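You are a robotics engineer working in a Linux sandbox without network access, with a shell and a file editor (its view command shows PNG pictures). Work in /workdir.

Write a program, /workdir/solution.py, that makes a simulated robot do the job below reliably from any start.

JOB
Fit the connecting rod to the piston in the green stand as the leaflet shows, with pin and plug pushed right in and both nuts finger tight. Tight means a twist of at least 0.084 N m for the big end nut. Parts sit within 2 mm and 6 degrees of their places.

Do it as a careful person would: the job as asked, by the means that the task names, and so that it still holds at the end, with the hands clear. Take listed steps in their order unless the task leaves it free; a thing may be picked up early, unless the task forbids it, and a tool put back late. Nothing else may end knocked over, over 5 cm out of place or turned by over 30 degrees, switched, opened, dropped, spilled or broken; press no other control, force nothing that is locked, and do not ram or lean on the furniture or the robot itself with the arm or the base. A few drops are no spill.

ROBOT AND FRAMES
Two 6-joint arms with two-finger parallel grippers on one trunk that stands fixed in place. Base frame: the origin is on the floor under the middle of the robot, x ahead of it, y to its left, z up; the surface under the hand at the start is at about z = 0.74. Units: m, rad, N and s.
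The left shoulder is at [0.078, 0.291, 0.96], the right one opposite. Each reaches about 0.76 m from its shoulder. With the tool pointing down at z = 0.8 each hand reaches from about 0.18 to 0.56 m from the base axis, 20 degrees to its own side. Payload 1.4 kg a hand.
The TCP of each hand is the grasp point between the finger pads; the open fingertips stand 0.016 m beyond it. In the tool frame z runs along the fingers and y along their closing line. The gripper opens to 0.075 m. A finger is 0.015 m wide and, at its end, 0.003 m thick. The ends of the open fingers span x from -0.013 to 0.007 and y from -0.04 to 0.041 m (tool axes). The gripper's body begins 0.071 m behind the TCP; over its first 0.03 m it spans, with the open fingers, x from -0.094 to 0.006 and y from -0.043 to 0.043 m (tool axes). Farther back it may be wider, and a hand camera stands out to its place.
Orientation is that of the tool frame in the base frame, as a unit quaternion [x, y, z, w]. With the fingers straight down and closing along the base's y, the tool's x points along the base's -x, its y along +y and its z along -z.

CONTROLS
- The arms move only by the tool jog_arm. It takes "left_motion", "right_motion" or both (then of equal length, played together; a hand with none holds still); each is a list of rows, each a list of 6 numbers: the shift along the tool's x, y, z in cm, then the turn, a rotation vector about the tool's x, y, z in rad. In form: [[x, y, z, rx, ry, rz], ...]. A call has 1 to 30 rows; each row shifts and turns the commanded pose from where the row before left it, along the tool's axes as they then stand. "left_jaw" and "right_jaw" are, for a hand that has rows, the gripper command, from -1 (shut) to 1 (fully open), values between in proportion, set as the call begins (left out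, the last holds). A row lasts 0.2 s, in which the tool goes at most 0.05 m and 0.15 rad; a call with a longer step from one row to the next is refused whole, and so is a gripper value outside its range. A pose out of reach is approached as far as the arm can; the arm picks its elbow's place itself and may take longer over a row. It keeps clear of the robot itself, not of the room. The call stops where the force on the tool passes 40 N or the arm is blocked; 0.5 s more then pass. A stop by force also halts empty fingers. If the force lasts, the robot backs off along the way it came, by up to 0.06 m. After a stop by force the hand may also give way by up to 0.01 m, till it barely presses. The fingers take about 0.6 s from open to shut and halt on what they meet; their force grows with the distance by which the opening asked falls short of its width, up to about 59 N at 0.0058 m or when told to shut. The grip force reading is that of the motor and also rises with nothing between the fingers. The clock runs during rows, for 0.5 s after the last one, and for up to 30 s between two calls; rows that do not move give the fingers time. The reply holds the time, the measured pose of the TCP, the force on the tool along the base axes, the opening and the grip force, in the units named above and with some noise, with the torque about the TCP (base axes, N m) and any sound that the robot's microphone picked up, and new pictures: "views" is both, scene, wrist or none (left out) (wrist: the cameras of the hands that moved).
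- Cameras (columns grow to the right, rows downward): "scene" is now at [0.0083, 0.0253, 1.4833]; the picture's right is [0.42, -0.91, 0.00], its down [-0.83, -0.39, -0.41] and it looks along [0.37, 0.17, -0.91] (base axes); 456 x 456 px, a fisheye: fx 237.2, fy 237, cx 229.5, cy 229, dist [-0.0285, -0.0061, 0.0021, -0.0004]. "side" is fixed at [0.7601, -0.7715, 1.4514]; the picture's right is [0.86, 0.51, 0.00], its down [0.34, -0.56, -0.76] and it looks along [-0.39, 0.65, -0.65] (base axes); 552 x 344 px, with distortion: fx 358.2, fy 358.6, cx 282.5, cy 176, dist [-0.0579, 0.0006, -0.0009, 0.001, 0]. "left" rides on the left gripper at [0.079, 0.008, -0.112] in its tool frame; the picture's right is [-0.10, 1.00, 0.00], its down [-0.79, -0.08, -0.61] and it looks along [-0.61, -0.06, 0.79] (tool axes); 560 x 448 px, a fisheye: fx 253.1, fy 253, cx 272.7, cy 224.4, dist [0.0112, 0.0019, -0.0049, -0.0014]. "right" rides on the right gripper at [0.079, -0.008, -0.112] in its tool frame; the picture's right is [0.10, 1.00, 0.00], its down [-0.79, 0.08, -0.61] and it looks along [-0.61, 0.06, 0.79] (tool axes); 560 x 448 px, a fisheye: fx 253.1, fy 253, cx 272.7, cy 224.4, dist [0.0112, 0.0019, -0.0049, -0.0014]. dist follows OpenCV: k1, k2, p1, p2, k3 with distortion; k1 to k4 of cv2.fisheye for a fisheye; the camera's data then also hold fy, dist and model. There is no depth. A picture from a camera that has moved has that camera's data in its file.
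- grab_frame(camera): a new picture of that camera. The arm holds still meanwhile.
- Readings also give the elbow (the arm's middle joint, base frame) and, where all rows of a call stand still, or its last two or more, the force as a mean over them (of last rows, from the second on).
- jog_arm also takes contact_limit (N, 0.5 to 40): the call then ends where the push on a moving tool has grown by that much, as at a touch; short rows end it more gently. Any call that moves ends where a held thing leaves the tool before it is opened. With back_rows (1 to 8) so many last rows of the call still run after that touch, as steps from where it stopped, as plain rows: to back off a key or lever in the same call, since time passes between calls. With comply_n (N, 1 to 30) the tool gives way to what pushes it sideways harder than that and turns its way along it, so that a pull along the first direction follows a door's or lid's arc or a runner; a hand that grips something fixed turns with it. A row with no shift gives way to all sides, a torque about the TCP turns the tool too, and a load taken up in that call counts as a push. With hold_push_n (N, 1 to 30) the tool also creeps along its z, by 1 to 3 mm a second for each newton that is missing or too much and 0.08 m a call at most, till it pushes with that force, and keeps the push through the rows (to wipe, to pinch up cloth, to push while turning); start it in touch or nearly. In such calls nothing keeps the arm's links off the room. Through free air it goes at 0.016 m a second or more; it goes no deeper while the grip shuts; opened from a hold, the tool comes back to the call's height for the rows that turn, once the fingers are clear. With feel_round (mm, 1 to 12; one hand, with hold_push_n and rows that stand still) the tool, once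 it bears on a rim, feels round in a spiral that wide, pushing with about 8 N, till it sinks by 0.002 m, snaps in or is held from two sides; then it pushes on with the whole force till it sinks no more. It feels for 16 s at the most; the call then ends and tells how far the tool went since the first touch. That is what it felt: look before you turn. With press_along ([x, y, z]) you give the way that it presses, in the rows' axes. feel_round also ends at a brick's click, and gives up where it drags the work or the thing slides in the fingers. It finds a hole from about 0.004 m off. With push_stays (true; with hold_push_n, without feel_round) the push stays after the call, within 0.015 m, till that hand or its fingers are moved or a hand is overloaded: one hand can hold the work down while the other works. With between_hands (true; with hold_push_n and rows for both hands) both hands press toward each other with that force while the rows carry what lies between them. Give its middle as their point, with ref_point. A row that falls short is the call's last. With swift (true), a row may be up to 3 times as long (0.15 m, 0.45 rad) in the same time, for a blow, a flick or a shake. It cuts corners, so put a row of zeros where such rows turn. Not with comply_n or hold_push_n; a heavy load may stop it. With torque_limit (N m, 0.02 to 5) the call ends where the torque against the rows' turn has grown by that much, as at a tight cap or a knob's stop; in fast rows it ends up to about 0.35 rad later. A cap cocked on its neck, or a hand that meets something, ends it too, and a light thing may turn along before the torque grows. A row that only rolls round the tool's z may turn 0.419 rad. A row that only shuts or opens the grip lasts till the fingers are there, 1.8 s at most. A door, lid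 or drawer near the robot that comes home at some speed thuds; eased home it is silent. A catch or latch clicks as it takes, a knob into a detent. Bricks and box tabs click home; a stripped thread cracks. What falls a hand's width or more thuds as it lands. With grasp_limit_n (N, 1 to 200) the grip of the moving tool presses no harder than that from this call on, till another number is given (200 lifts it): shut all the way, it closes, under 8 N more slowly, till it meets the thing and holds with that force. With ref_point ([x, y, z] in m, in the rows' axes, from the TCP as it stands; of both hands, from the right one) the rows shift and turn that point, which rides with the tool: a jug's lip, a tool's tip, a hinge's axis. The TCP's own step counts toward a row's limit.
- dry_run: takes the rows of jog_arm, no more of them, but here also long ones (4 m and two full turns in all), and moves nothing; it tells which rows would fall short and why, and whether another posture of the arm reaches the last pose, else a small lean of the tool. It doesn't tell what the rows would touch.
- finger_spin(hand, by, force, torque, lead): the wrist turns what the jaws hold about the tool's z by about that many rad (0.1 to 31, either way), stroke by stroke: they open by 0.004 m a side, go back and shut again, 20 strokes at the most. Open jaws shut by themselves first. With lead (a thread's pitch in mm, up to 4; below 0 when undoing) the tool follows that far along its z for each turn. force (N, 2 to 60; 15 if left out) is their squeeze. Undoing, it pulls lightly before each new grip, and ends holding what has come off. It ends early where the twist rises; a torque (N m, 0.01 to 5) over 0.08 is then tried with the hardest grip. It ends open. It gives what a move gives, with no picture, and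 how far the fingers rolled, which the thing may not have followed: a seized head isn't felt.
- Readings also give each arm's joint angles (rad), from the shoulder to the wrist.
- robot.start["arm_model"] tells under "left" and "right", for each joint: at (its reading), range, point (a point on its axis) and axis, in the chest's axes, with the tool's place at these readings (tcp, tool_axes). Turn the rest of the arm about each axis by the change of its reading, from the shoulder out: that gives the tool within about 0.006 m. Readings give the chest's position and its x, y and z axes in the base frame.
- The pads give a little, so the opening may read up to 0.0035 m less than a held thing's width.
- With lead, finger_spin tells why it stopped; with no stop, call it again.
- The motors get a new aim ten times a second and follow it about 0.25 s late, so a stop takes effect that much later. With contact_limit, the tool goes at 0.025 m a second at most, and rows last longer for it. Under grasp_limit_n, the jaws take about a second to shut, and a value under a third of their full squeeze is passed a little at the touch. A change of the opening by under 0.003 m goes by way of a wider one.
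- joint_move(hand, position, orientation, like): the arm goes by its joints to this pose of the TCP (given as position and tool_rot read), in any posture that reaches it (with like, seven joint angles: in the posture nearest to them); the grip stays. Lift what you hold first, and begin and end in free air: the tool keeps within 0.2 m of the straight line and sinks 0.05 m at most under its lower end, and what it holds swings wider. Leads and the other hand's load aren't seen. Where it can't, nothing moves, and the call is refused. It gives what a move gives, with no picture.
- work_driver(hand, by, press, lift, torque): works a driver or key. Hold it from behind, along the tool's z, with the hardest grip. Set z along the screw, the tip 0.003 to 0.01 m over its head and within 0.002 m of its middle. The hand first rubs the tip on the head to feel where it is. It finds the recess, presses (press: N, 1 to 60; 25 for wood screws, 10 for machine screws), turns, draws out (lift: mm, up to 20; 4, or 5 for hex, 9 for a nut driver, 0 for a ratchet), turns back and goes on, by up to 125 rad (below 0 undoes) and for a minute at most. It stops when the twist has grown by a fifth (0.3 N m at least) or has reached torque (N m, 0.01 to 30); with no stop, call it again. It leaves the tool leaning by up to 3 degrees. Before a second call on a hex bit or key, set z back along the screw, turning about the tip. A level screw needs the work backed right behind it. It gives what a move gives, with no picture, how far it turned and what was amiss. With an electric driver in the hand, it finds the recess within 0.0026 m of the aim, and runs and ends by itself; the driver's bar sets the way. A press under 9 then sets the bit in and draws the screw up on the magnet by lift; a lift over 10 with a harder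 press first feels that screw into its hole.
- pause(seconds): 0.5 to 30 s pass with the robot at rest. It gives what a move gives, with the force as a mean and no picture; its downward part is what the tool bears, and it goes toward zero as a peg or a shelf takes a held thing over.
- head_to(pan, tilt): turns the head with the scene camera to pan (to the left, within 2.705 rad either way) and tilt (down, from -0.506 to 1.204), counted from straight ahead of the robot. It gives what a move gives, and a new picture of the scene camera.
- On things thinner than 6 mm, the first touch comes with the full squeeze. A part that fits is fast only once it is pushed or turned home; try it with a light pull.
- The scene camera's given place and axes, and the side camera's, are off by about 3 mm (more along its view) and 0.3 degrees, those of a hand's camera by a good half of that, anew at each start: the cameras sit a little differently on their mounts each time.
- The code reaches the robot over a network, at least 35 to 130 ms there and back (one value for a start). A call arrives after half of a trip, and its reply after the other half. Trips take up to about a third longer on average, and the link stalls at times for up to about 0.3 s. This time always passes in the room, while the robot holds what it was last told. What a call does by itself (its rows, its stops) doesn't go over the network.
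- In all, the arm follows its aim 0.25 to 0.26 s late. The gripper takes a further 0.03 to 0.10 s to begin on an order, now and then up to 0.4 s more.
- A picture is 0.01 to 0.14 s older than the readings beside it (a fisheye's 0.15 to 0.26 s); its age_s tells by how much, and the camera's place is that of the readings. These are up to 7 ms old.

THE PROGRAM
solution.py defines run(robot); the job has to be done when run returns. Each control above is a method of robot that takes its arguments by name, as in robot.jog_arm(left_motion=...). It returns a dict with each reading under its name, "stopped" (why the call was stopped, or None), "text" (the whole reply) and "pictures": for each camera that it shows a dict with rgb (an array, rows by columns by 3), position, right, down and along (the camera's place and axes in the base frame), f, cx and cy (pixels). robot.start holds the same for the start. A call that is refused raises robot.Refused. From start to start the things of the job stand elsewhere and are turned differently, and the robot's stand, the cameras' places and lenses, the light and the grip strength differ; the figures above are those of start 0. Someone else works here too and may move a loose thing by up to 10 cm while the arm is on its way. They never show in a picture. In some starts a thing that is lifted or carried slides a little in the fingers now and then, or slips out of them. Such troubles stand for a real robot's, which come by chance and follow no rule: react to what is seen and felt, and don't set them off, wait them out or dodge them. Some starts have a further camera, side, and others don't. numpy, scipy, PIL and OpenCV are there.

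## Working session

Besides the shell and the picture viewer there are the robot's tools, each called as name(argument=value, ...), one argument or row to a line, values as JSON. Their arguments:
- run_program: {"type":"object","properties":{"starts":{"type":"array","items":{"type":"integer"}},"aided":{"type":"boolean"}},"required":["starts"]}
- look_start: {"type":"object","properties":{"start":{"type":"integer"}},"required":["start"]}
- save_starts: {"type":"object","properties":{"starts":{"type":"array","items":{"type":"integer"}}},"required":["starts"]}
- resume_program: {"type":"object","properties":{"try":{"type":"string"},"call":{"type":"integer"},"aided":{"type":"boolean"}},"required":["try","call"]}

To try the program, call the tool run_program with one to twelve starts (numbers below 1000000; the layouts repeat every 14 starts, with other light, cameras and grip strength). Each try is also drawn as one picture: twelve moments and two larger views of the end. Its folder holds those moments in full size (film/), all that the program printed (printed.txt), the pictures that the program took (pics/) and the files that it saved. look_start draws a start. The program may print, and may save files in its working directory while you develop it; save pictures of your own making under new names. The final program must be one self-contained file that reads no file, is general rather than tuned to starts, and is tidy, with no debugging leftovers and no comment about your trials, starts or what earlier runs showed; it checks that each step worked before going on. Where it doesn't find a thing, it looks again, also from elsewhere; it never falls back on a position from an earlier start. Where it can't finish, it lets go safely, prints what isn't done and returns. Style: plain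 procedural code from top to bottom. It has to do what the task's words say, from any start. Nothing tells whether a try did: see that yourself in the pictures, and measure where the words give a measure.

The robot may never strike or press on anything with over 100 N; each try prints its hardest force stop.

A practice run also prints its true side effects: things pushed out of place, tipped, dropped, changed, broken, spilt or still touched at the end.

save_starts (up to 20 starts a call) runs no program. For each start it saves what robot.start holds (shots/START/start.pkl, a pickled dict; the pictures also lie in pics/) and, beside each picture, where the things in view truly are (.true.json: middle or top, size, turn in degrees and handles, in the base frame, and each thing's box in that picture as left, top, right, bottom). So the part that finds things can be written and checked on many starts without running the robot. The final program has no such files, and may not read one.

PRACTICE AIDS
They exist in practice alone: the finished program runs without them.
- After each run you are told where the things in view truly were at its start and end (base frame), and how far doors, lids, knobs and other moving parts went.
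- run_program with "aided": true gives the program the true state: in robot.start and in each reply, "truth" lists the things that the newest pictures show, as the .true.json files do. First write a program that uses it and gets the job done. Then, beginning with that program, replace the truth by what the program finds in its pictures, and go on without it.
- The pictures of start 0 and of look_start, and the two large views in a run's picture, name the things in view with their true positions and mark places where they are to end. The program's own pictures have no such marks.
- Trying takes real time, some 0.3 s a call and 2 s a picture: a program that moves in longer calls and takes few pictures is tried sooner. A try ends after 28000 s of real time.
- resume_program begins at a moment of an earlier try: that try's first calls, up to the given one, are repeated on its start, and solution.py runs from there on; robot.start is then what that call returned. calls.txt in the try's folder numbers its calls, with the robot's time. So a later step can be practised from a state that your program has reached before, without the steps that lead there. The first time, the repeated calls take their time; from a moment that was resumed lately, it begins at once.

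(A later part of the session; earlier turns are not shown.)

View /workdir/runs/049_start177/film.png

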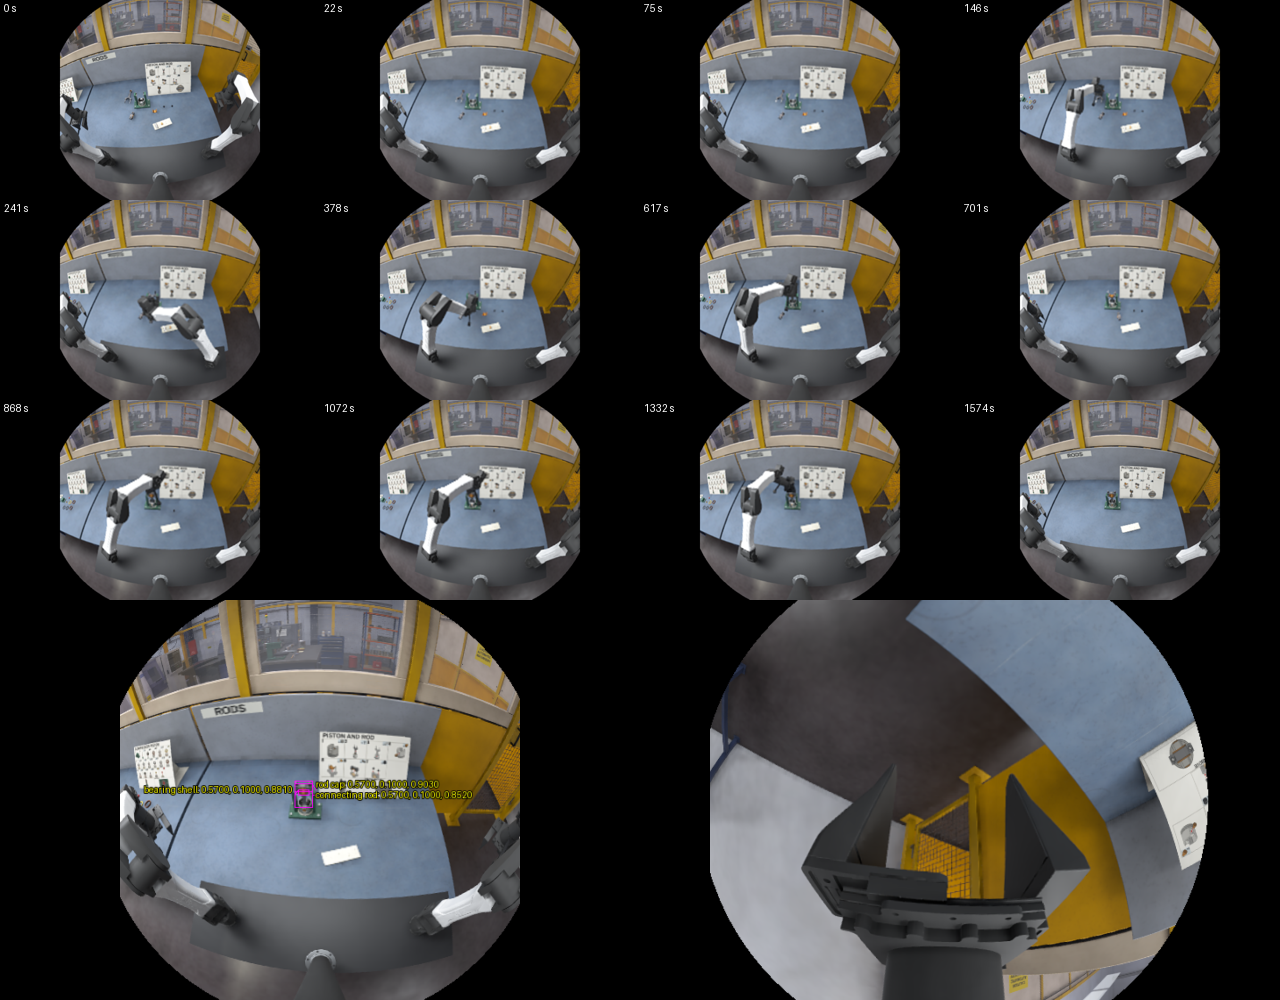

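View /workdir/runs/049_start184/film.png

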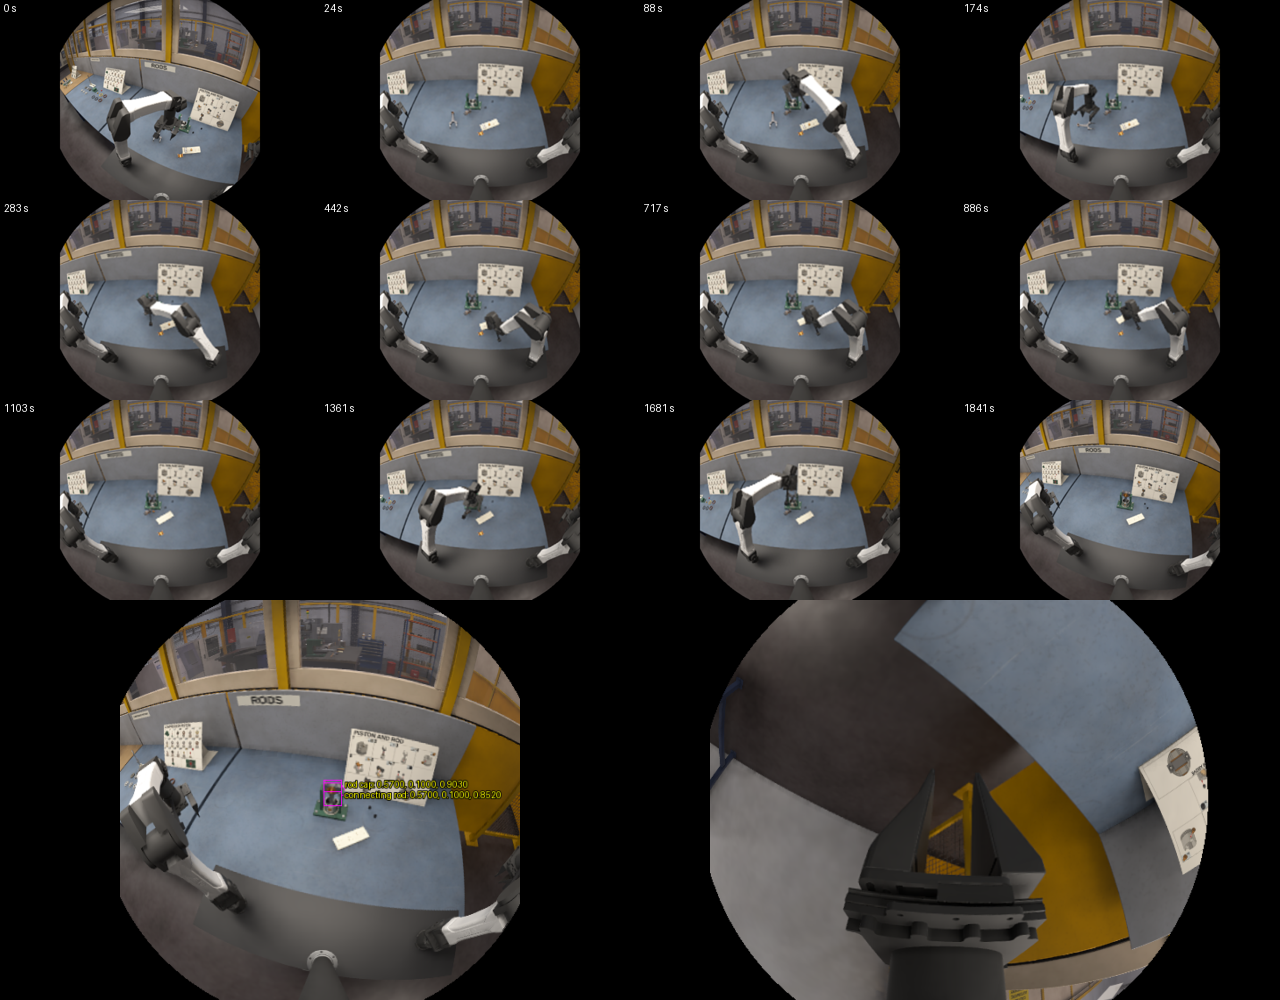

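```bash
cd /workdir; ls runs/049_start184 runs/049_start184/film; ls runs/049_start184/pics | wc -l; ls runs/049_start184/pics | tail -20; head -5 runs/049_start184/calls.txt | cut -c1-300; tail -5 runs/049_start184/calls.txt | cut -c1-300
```

```text
runs/049_start184:
calls.txt
film
film.png
pics
printed.txt
solution.py

runs/049_start184/film:
00_0s.png
01_24s.png
02_88s.png
03_174s.png
04_283s.png
05_442s.png
06_717s.png
07_886s.png
08_1103s.png
09_1361s.png
10_1681s.png
11_1841s.png
302
970_left.json
970_left.png
974_left.json
974_left.png
976_left.json
976_left.png
979_scene.json
979_scene.png
980_scene.json
980_scene.png
982_right.json
982_right.png
984_right.json
984_right.png
987_right.json
987_right.png
995_right.json
995_right.png
998_right.json
998_right.png
1 0.8 s joint_move
2 1.6 s joint_move
3 7.3 s jog_arm
4 10.7 s jog_arm
5 12.1 s head_to
942 1829.4 s jog_arm
943 1830.4 s jog_arm
944 1832.3 s jog_arm
945 1834.4 s jog_arm
946 1840.6 s jog_arm
```

```bash
cd /workdir && cat > dev/ps.py <<'E'
# ps.py dir from to [step] : contact sheet of saved hand pictures
import sys,glob,os,cv2,numpy as np
o=dict(a.split('=') for a in sys.argv if '=' in a); A=[a for a in sys.argv[1:] if '=' not in a]
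fs=sorted(glob.glob(f'runs/{A[0]}/pics/*.png'),key=lambda f:int(os.path.basename(f).split('_')[0]))
fs=[f for f in fs if int(A[1])<=int(os.path.basename(f).split('_')[0])<=int(A[2]) and 'scene' not in f and 'side' not in f][::int(o.get('step',1))]
x0,y0,x1,y1=map(int,o.get('box','100,40,460,340').split(',')); s=float(o.get('s',1)); cols=int(o.get('cols',5))
ims=[]
for f in fs:
    im=cv2.imread(f)[::-1,::-1][y0:y1,x0:x1]; im=cv2.resize(im,None,fx=s,fy=s,interpolation=cv2.INTER_CUBIC)
    cv2.putText(im,os.path.basename(f)[:-4],(4,16),0,0.55,(0,255,255),1); ims.append(im)
while len(ims)%cols: ims.append(ims[0]*0)
cv2.imwrite('v/a.png',np.vstack([np.hstack(ims[i:i+cols]) for i in range(0,len(ims),cols)])); print(len(fs))
E
ls runs/049_start177/pics | grep png | sort -n | tail -5 | tr '\n' ' '; echo;  ls runs/049_start184/pics | grep png | sort -n | tr '\n' ' ' | sed 's/.png//g'; tail -60 runs/049_start184/calls.txt | tr '\n' ';'; cat runs/049_start184/pics/998_right.json
```

```text
702_left.png 715_left.png 748_left.png 752_left.png 764_left.png 
000_left 000_right 000_scene 000_side 006_scene 007_scene 008_scene 009_scene 010_scene 011_scene 013_left 016_left 019_left 021_left 024_left 027_left 030_left 033_left 035_left 039_left 043_right 045_right 048_right 050_right 053_right 055_right 058_right 060_right 063_right 065_right 070_left 074_left 092_left 095_left 101_left 106_left 108_left 125_left 131_right 134_right 137_right 145_right 148_right 150_right 187_right 189_right 193_right 204_right 206_right 209_right 225_right 228_right 231_right 245_right 247_right 250_right 271_right 273_right 276_right 298_right 301_right 304_right 324_left 327_right 331_right 347_right 350_right 353_right 372_right 374_right 377_right 403_right 405_right 408_right 428_right 430_right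 433_right 454_left 459_right 462_right 477_right 479_right 482_right 508_right 510_right 514_right 546_left 550_right 552_right 555_right 578_right 581_right 583_right 624_right 628_left 632_right 638_left 654_left 656_left 659_left 676_left 678_left 681_left 695_left 697_left 701_right 704_right 717_right 720_right 722_right 767_right 771_left 774_right 779_left 792_left 795_left 798_left 812_left 814_left 818_right 821_right 828_right 832_right 834_right 881_right 886_left 891_right 906_right 910_left 913_left 919_left 923_left 925_left 932_left 934_left 938_left 948_left 951_left 953_left 966_left 968_left 970_left 974_left 976_left 979_scene 980_scene 982_right 984_right 987_right 995_right 998_right 887 1725.6 s jog_arm;888 1728.4 s jog_arm;889 1728.5 s grab_frame;890 1733.2 s jog_arm;891 1734.0 s joint_move;892 1734.1 s grab_frame;893 1736.6 s jog_arm;894 1736.7 s grab_frame;895 1738.0 s jog_arm;896 1739.0 s jog_arm;897 1740.4 s jog_arm;898 1742.0 s jog_arm;899 1743.9 s jog_arm;900 1745.7 s jog_arm;901 1747.5 s jog_arm;902 1749.3 s jog_arm;903 1751.0 s jog_arm;904 1752.0 s jog_arm;905 1753.8 s jog_arm;906 1756.3 s jog_arm;907 1756.4 s grab_frame;908 1763.5 s jog_arm;909 1763.6 s grab_frame;910 1769.1 s jog_arm;911 1769.2 s grab_frame;912 1772.5 s jog_arm;913 1773.3 s joint_move;914 1773.5 s grab_frame;915 1777.3 s jog_arm;916 1777.4 s grab_frame;917 1784.4 s jog_arm;918 1785.8 s jog_arm;919 1787.0 s head_to;920 1787.1 s grab_frame;921 1793.3 s jog_arm;922 1793.5 s grab_frame;923 1797.6 s jog_arm;924 1797.7 s grab_frame;925 1800.2 s jog_arm;926 1801.0 s joint_move;927 1801.1 s grab_frame;928 1803.9 s jog_arm;929 1804.9 s jog_arm;930 1805.9 s jog_arm;931 1806.9 s jog_arm;932 1808.0 s jog_arm;933 1810.2 s jog_arm;934 1813.0 s jog_arm;935 1813.1 s grab_frame;936 1819.3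 s jog_arm;937 1820.1 s joint_move;938 1820.2 s grab_frame;939 1824.7 s jog_arm;940 1825.5 s joint_move;941 1828.4 s jog_arm;942 1829.4 s jog_arm;943 1830.4 s jog_arm;944 1832.3 s jog_arm;945 1834.4 s jog_arm;946 1840.6 s jog_arm;{"position": [0.4586, 0.0426, 0.9759], "right": [-0.6617, 0.7472, -0.0624], "down": [-0.0546, 0.035, 0.9979], "along": [0.7477, 0.6638, 0.0177], "f": 253.1, "cx": 272.7, "cy": 224.4, "fy": 253.0, "dist": [0.0112, 0.0019, -0.0049, -0.0014], "model": "fisheye", "age_s": 0.209}
```

```bash
cd /workdir && python3 dev/ps.py 049_start177 702 764 box=60,20,500,380 s=0.9 cols=3 && cp v/a.png v/b.png && python3 dev/ps.py 049_start184 982 998 box=60,20,500,380 s=1.1 cols=3 && cp v/a.png v/c.png && python3 dev/ps.py 049_start184 187 353 box=150,80,410,300 s=1.15 cols=6
```

```text
5
5
24
```

View /workdir/v/b.png

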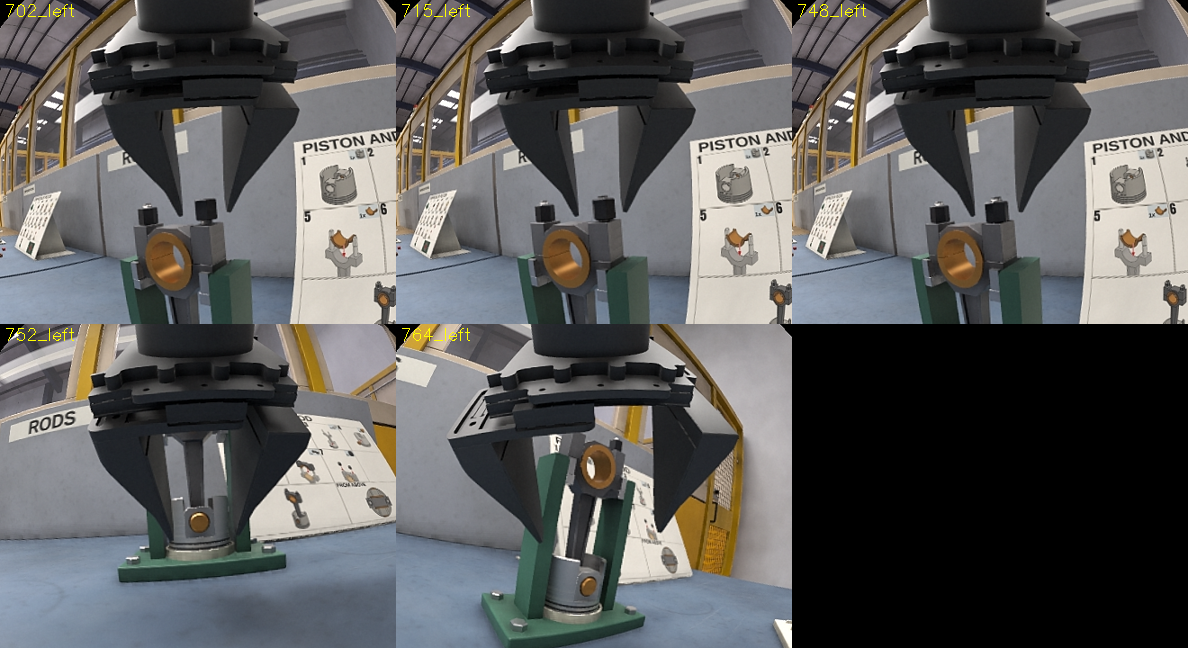

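View /workdir/v/c.png

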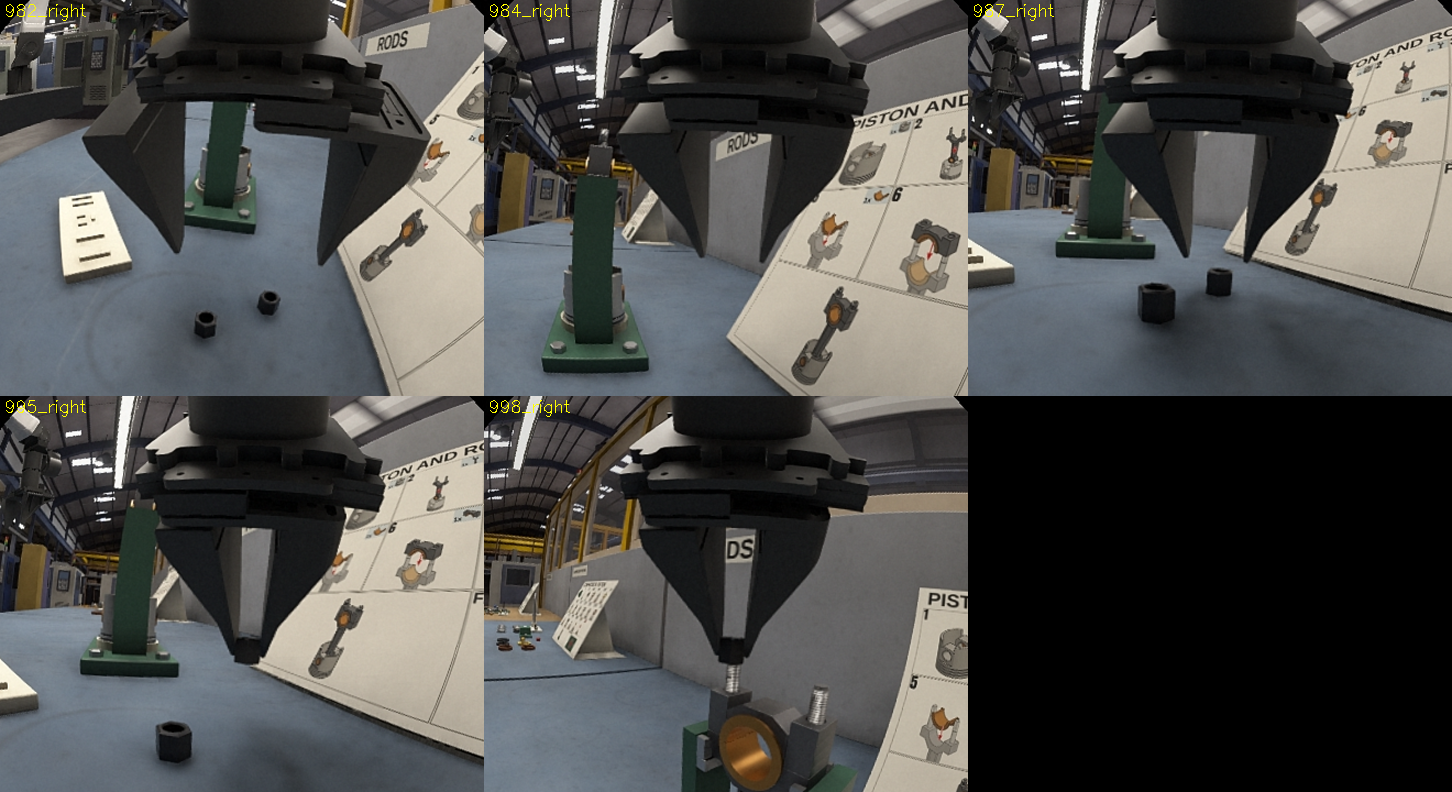

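View /workdir/v/a.png

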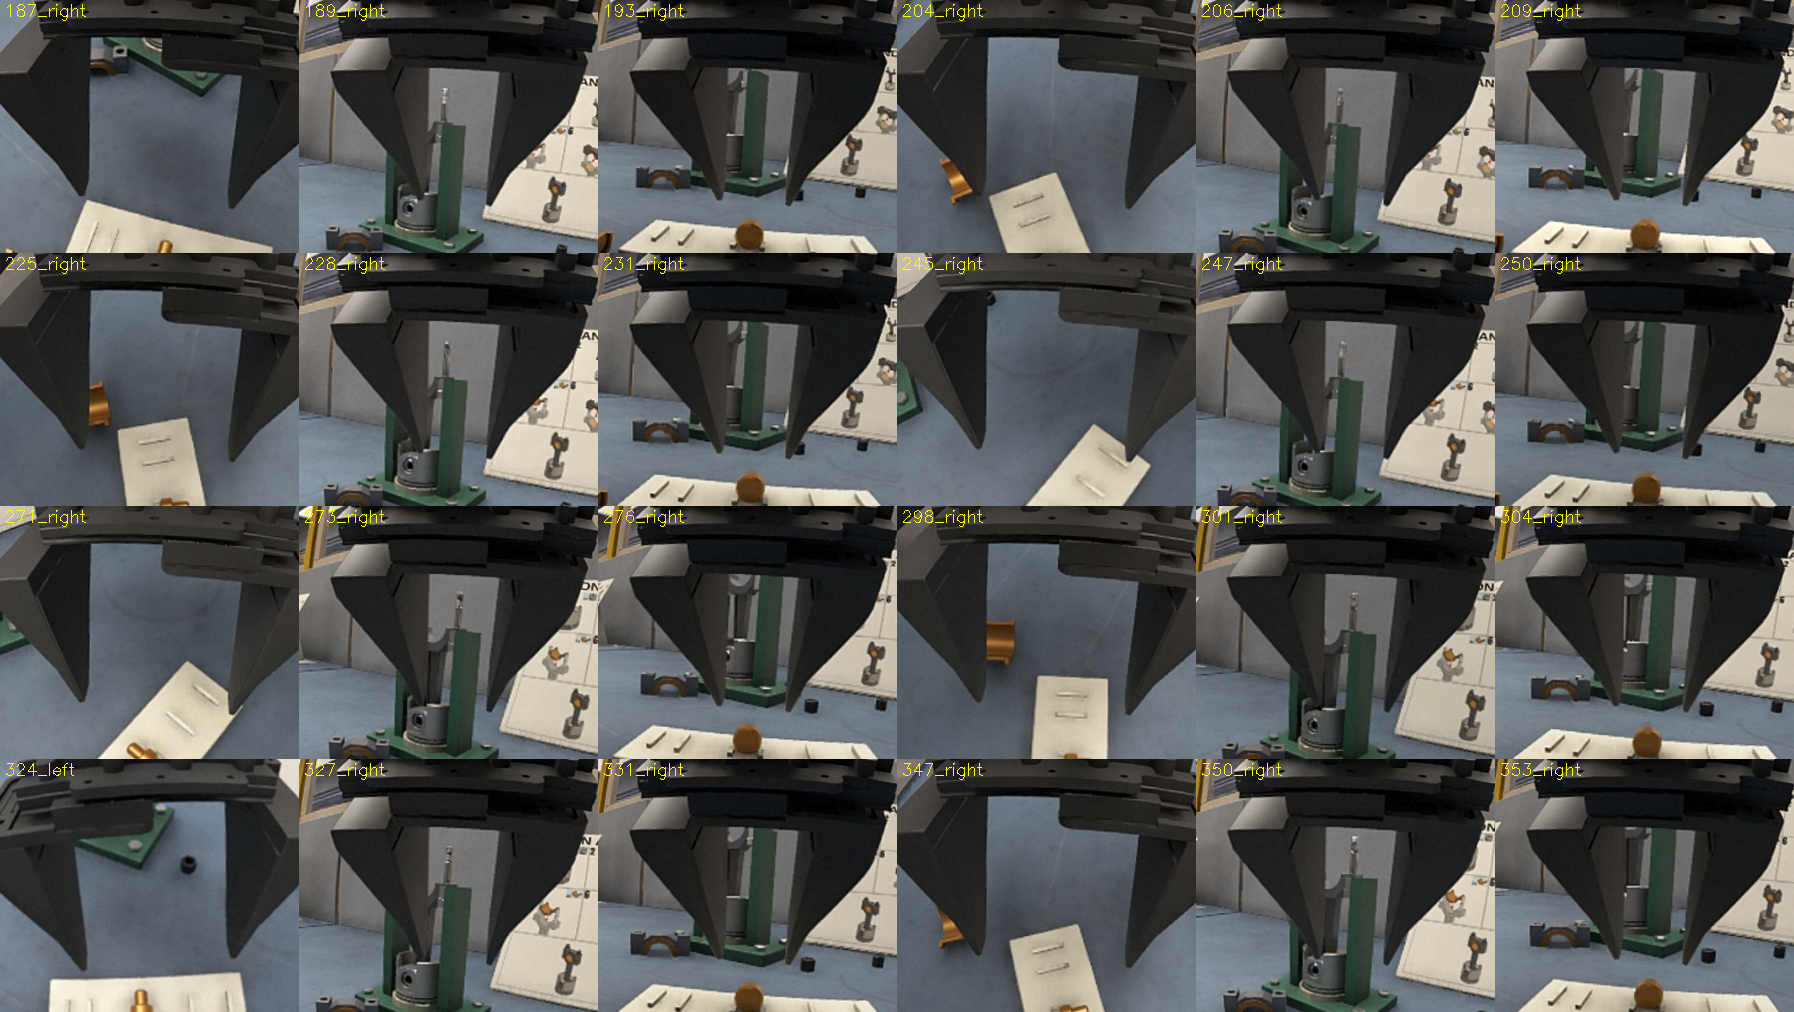

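```bash
cd /workdir && ls runs/049_start188/pics | grep png | sort -n | tr '\n' ' ' | sed 's/.png//g'; echo; ls runs/049_start183/pics | grep png | sort -n | tr '\n' ' ' | sed 's/.png//g'; python3 dev/ps.py 049_start188 110 260 box=130,170,430,420 s=1.0 cols=6
```

```text
000_left 000_right 000_scene 000_side 006_scene 007_scene 008_scene 009_scene 010_scene 011_scene 013_left 016_left 019_left 021_left 024_left 027_left 030_left 032_left 035_left 037_left 042_right 044_right 047_right 049_right 052_right 055_right 058_right 061_right 064_right 067_right 073_left 078_left 096_right 100_right 107_right 111_right 114_right 134_right 137_right 140_right 143_right 153_right 159_right 162_right 167_left 170_left 176_right 179_right 182_right 185_right 187_right 189_right 193_right 195_right 197_right 200_right 203_right 206_right 209_right 211_right 214_right 217_right 219_right 222_right 236_right 239_right 242_right 244_right 247_right 256_right 259_right 272_right 275_right 285_right 287_right 290_right 293_right 296_right 303_right 307_right 320_right 322_right 326_right 328_right 331_right 333_right 336_right 345_right 348_right 350_right 354_right 363_right 365_right 368_right 370_right 374_right 376_right 378_right 381_right 383_right 386_right 396_right 399_right 401_right 404_right 413_right 416_right 426_right 430_right 432_right 435_right 451_right 457_left 467_right 469_right 472_right 475_right 478_right 489_right 491_right 493_right 496_right 522_right 524_right 526_right 529_right 535_right 539_right 541_right 571_right 575_right 577_right 579_scene 580_scene 583_right 585_right 588_right 590_right 592_right 595_right 604_right 607_right 609_scene 610_scene 613_right 615_right 618_scene 619_scene 622_left 624_left 629_right 641_right 643_right 645_right 649_right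 658_right 661_right 663_right 706_right 709_right 712_right 715_right 722_right 725_right 727_right 735_right 739_left 743_left 753_left 756_left 758_left 768_left 772_right 774_right 777_right 789_right 793_right 795_right 804_right 821_left 823_left 841_left 854_left 867_right 886_left 888_left 905_left 943_left 949_left 955_right 979_right 982_right 984_right 987_right 994_right 997_right 999_right 1014_right 1016_right 1030_right 1044_right 1057_right 1061_right 1077_right 1079_right 1100_right 1132_right 1136_right 1154_right 
000_left 000_right 000_scene 000_side 007_scene 008_scene 009_scene 010_scene 011_scene 012_scene 014_left 017_left 020_left 022_left 025_left 028_left 031_left 033_left 036_left 039_left 043_right 045_right 048_right 051_right 054_right 057_right 059_right 062_right 065_right 067_right 071_left 075_left 088_left 091_left 095_left 113_right 116_right 120_right 127_right 132_right 134_right 148_right 151_right 153_right 156_right 167_right 170_right 172_right 212_right 215_right 218_right 227_right 231_right 233_right 267_right 270_left 273_left 287_left 290_left 293_left 300_left 303_left 305_left 312_left 316_right 319_right 328_right 331_right 333_right 352_right 354_right 357_scene 358_scene 360_right 362_scene 363_scene 365_left 367_scene 368_scene 370_right 374_left 380_right 384_left 387_right 391_left 394_right 397_left 401_right 404_left 407_right 410_left 415_right 420_left 424_right 428_left 431_right 434_left 438_right 441_right 446_left 449_left 455_left 458_left 460_left 467_left 477_left 480_left 494_left 508_left 521_right 538_left 540_left 553_left 592_left 599_left 604_right 618_right 620_scene 621_scene 624_right 628_right 644_left 649_right 652_right 659_right 662_right 664_right 676_right 678_right 692_right 706_right 720_right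 736_right 738_right 752_right 793_right 800_right 804_right 816_right 36
```

View /workdir/v/a.png

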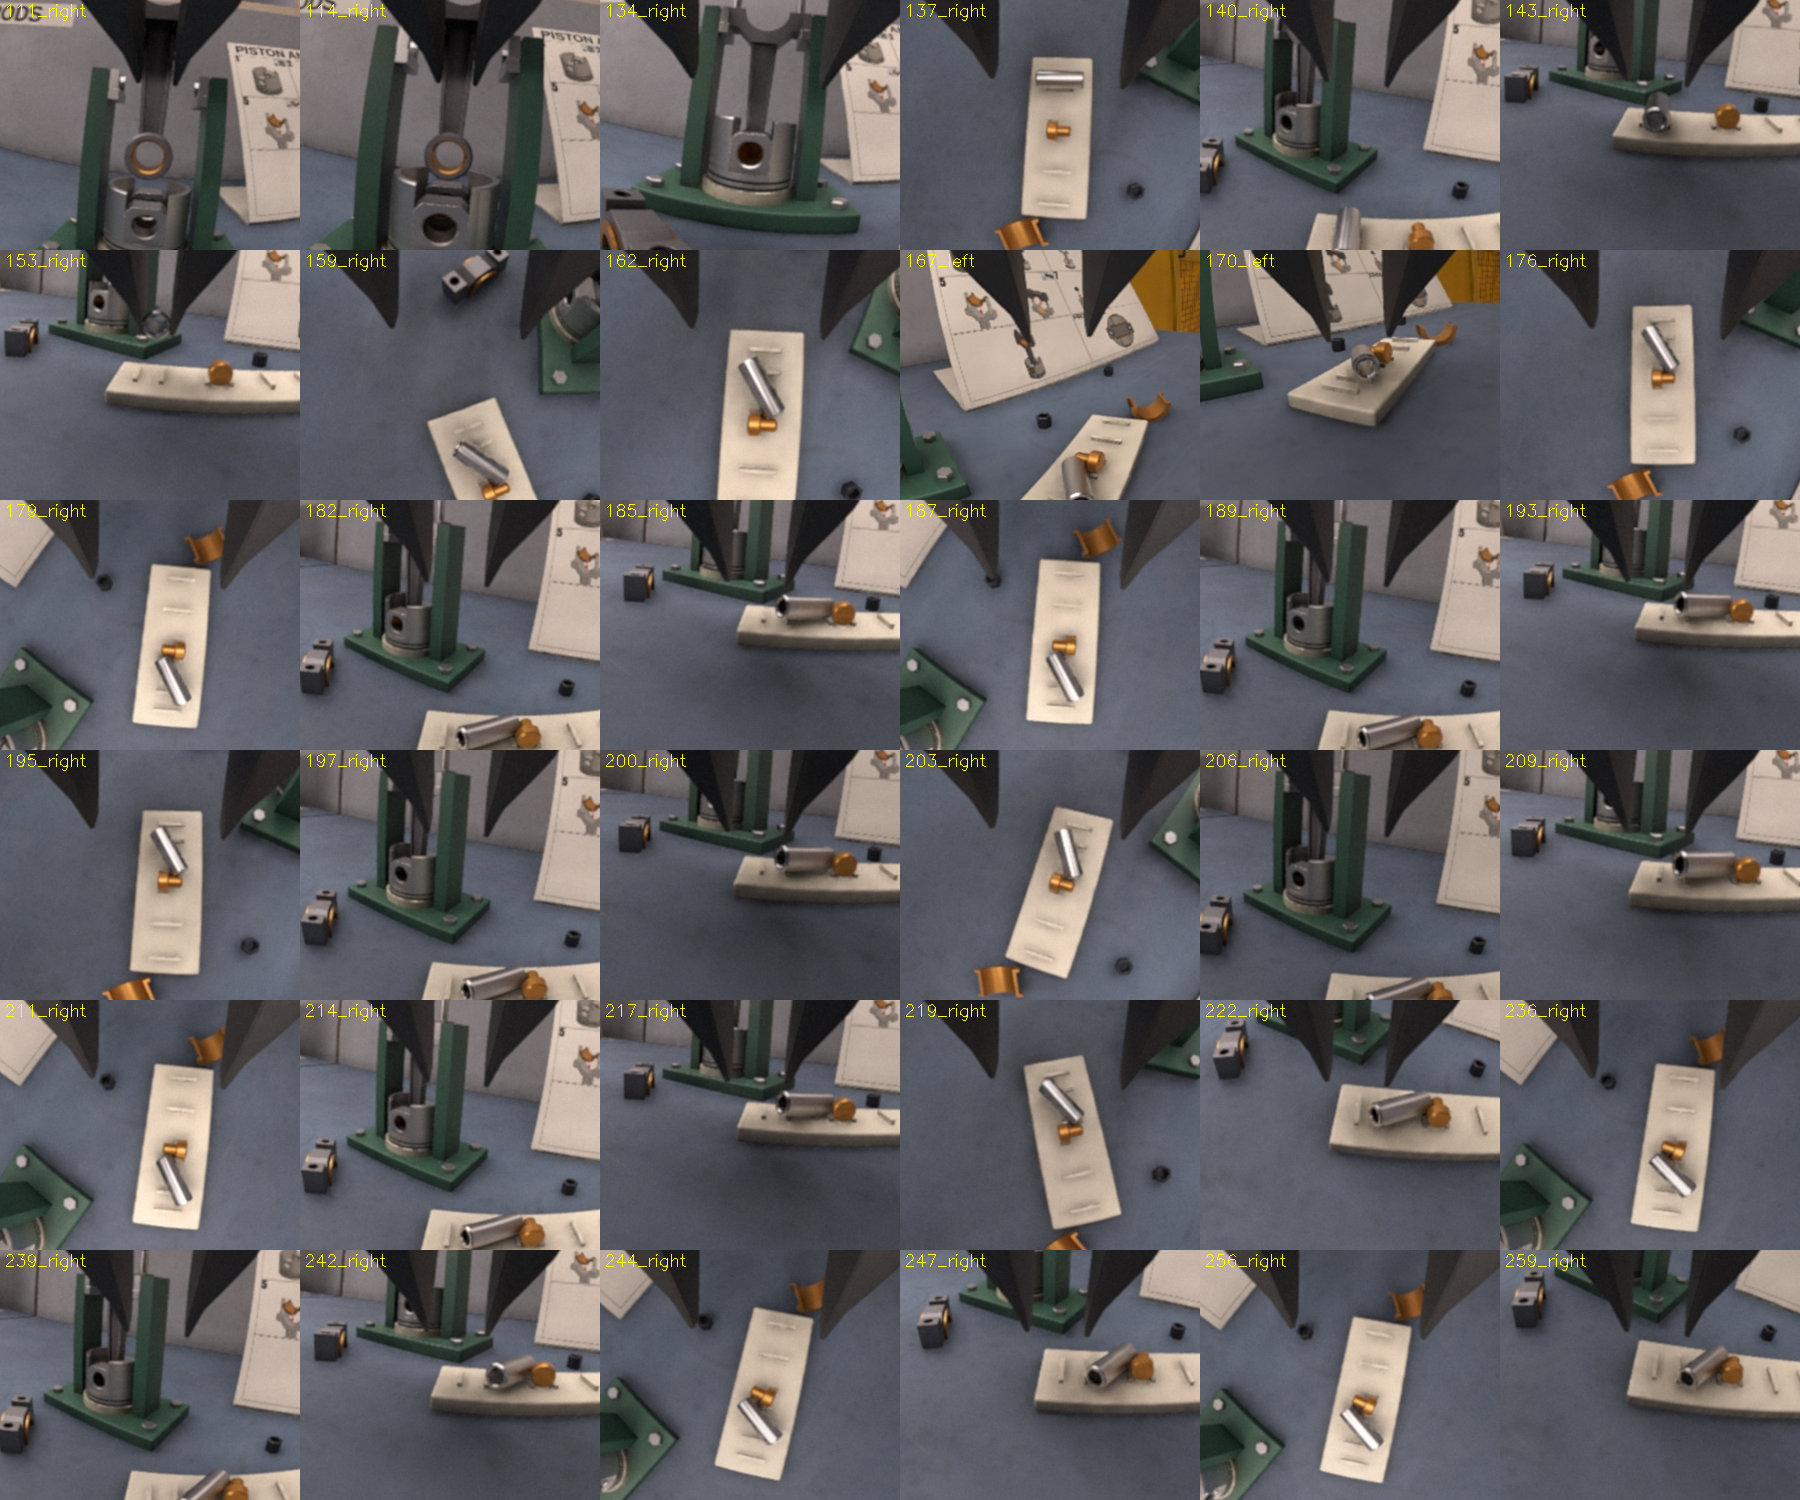

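```bash
cd /workdir && python3 dev/ps.py 049_start188 270 660 box=160,190,400,390 s=0.9 cols=9 && cp v/a.png v/b.png; python3 dev/ps.py 049_start183 316 460 box=80,100,480,448 s=0.65 cols=7
```

```text
79
34
```

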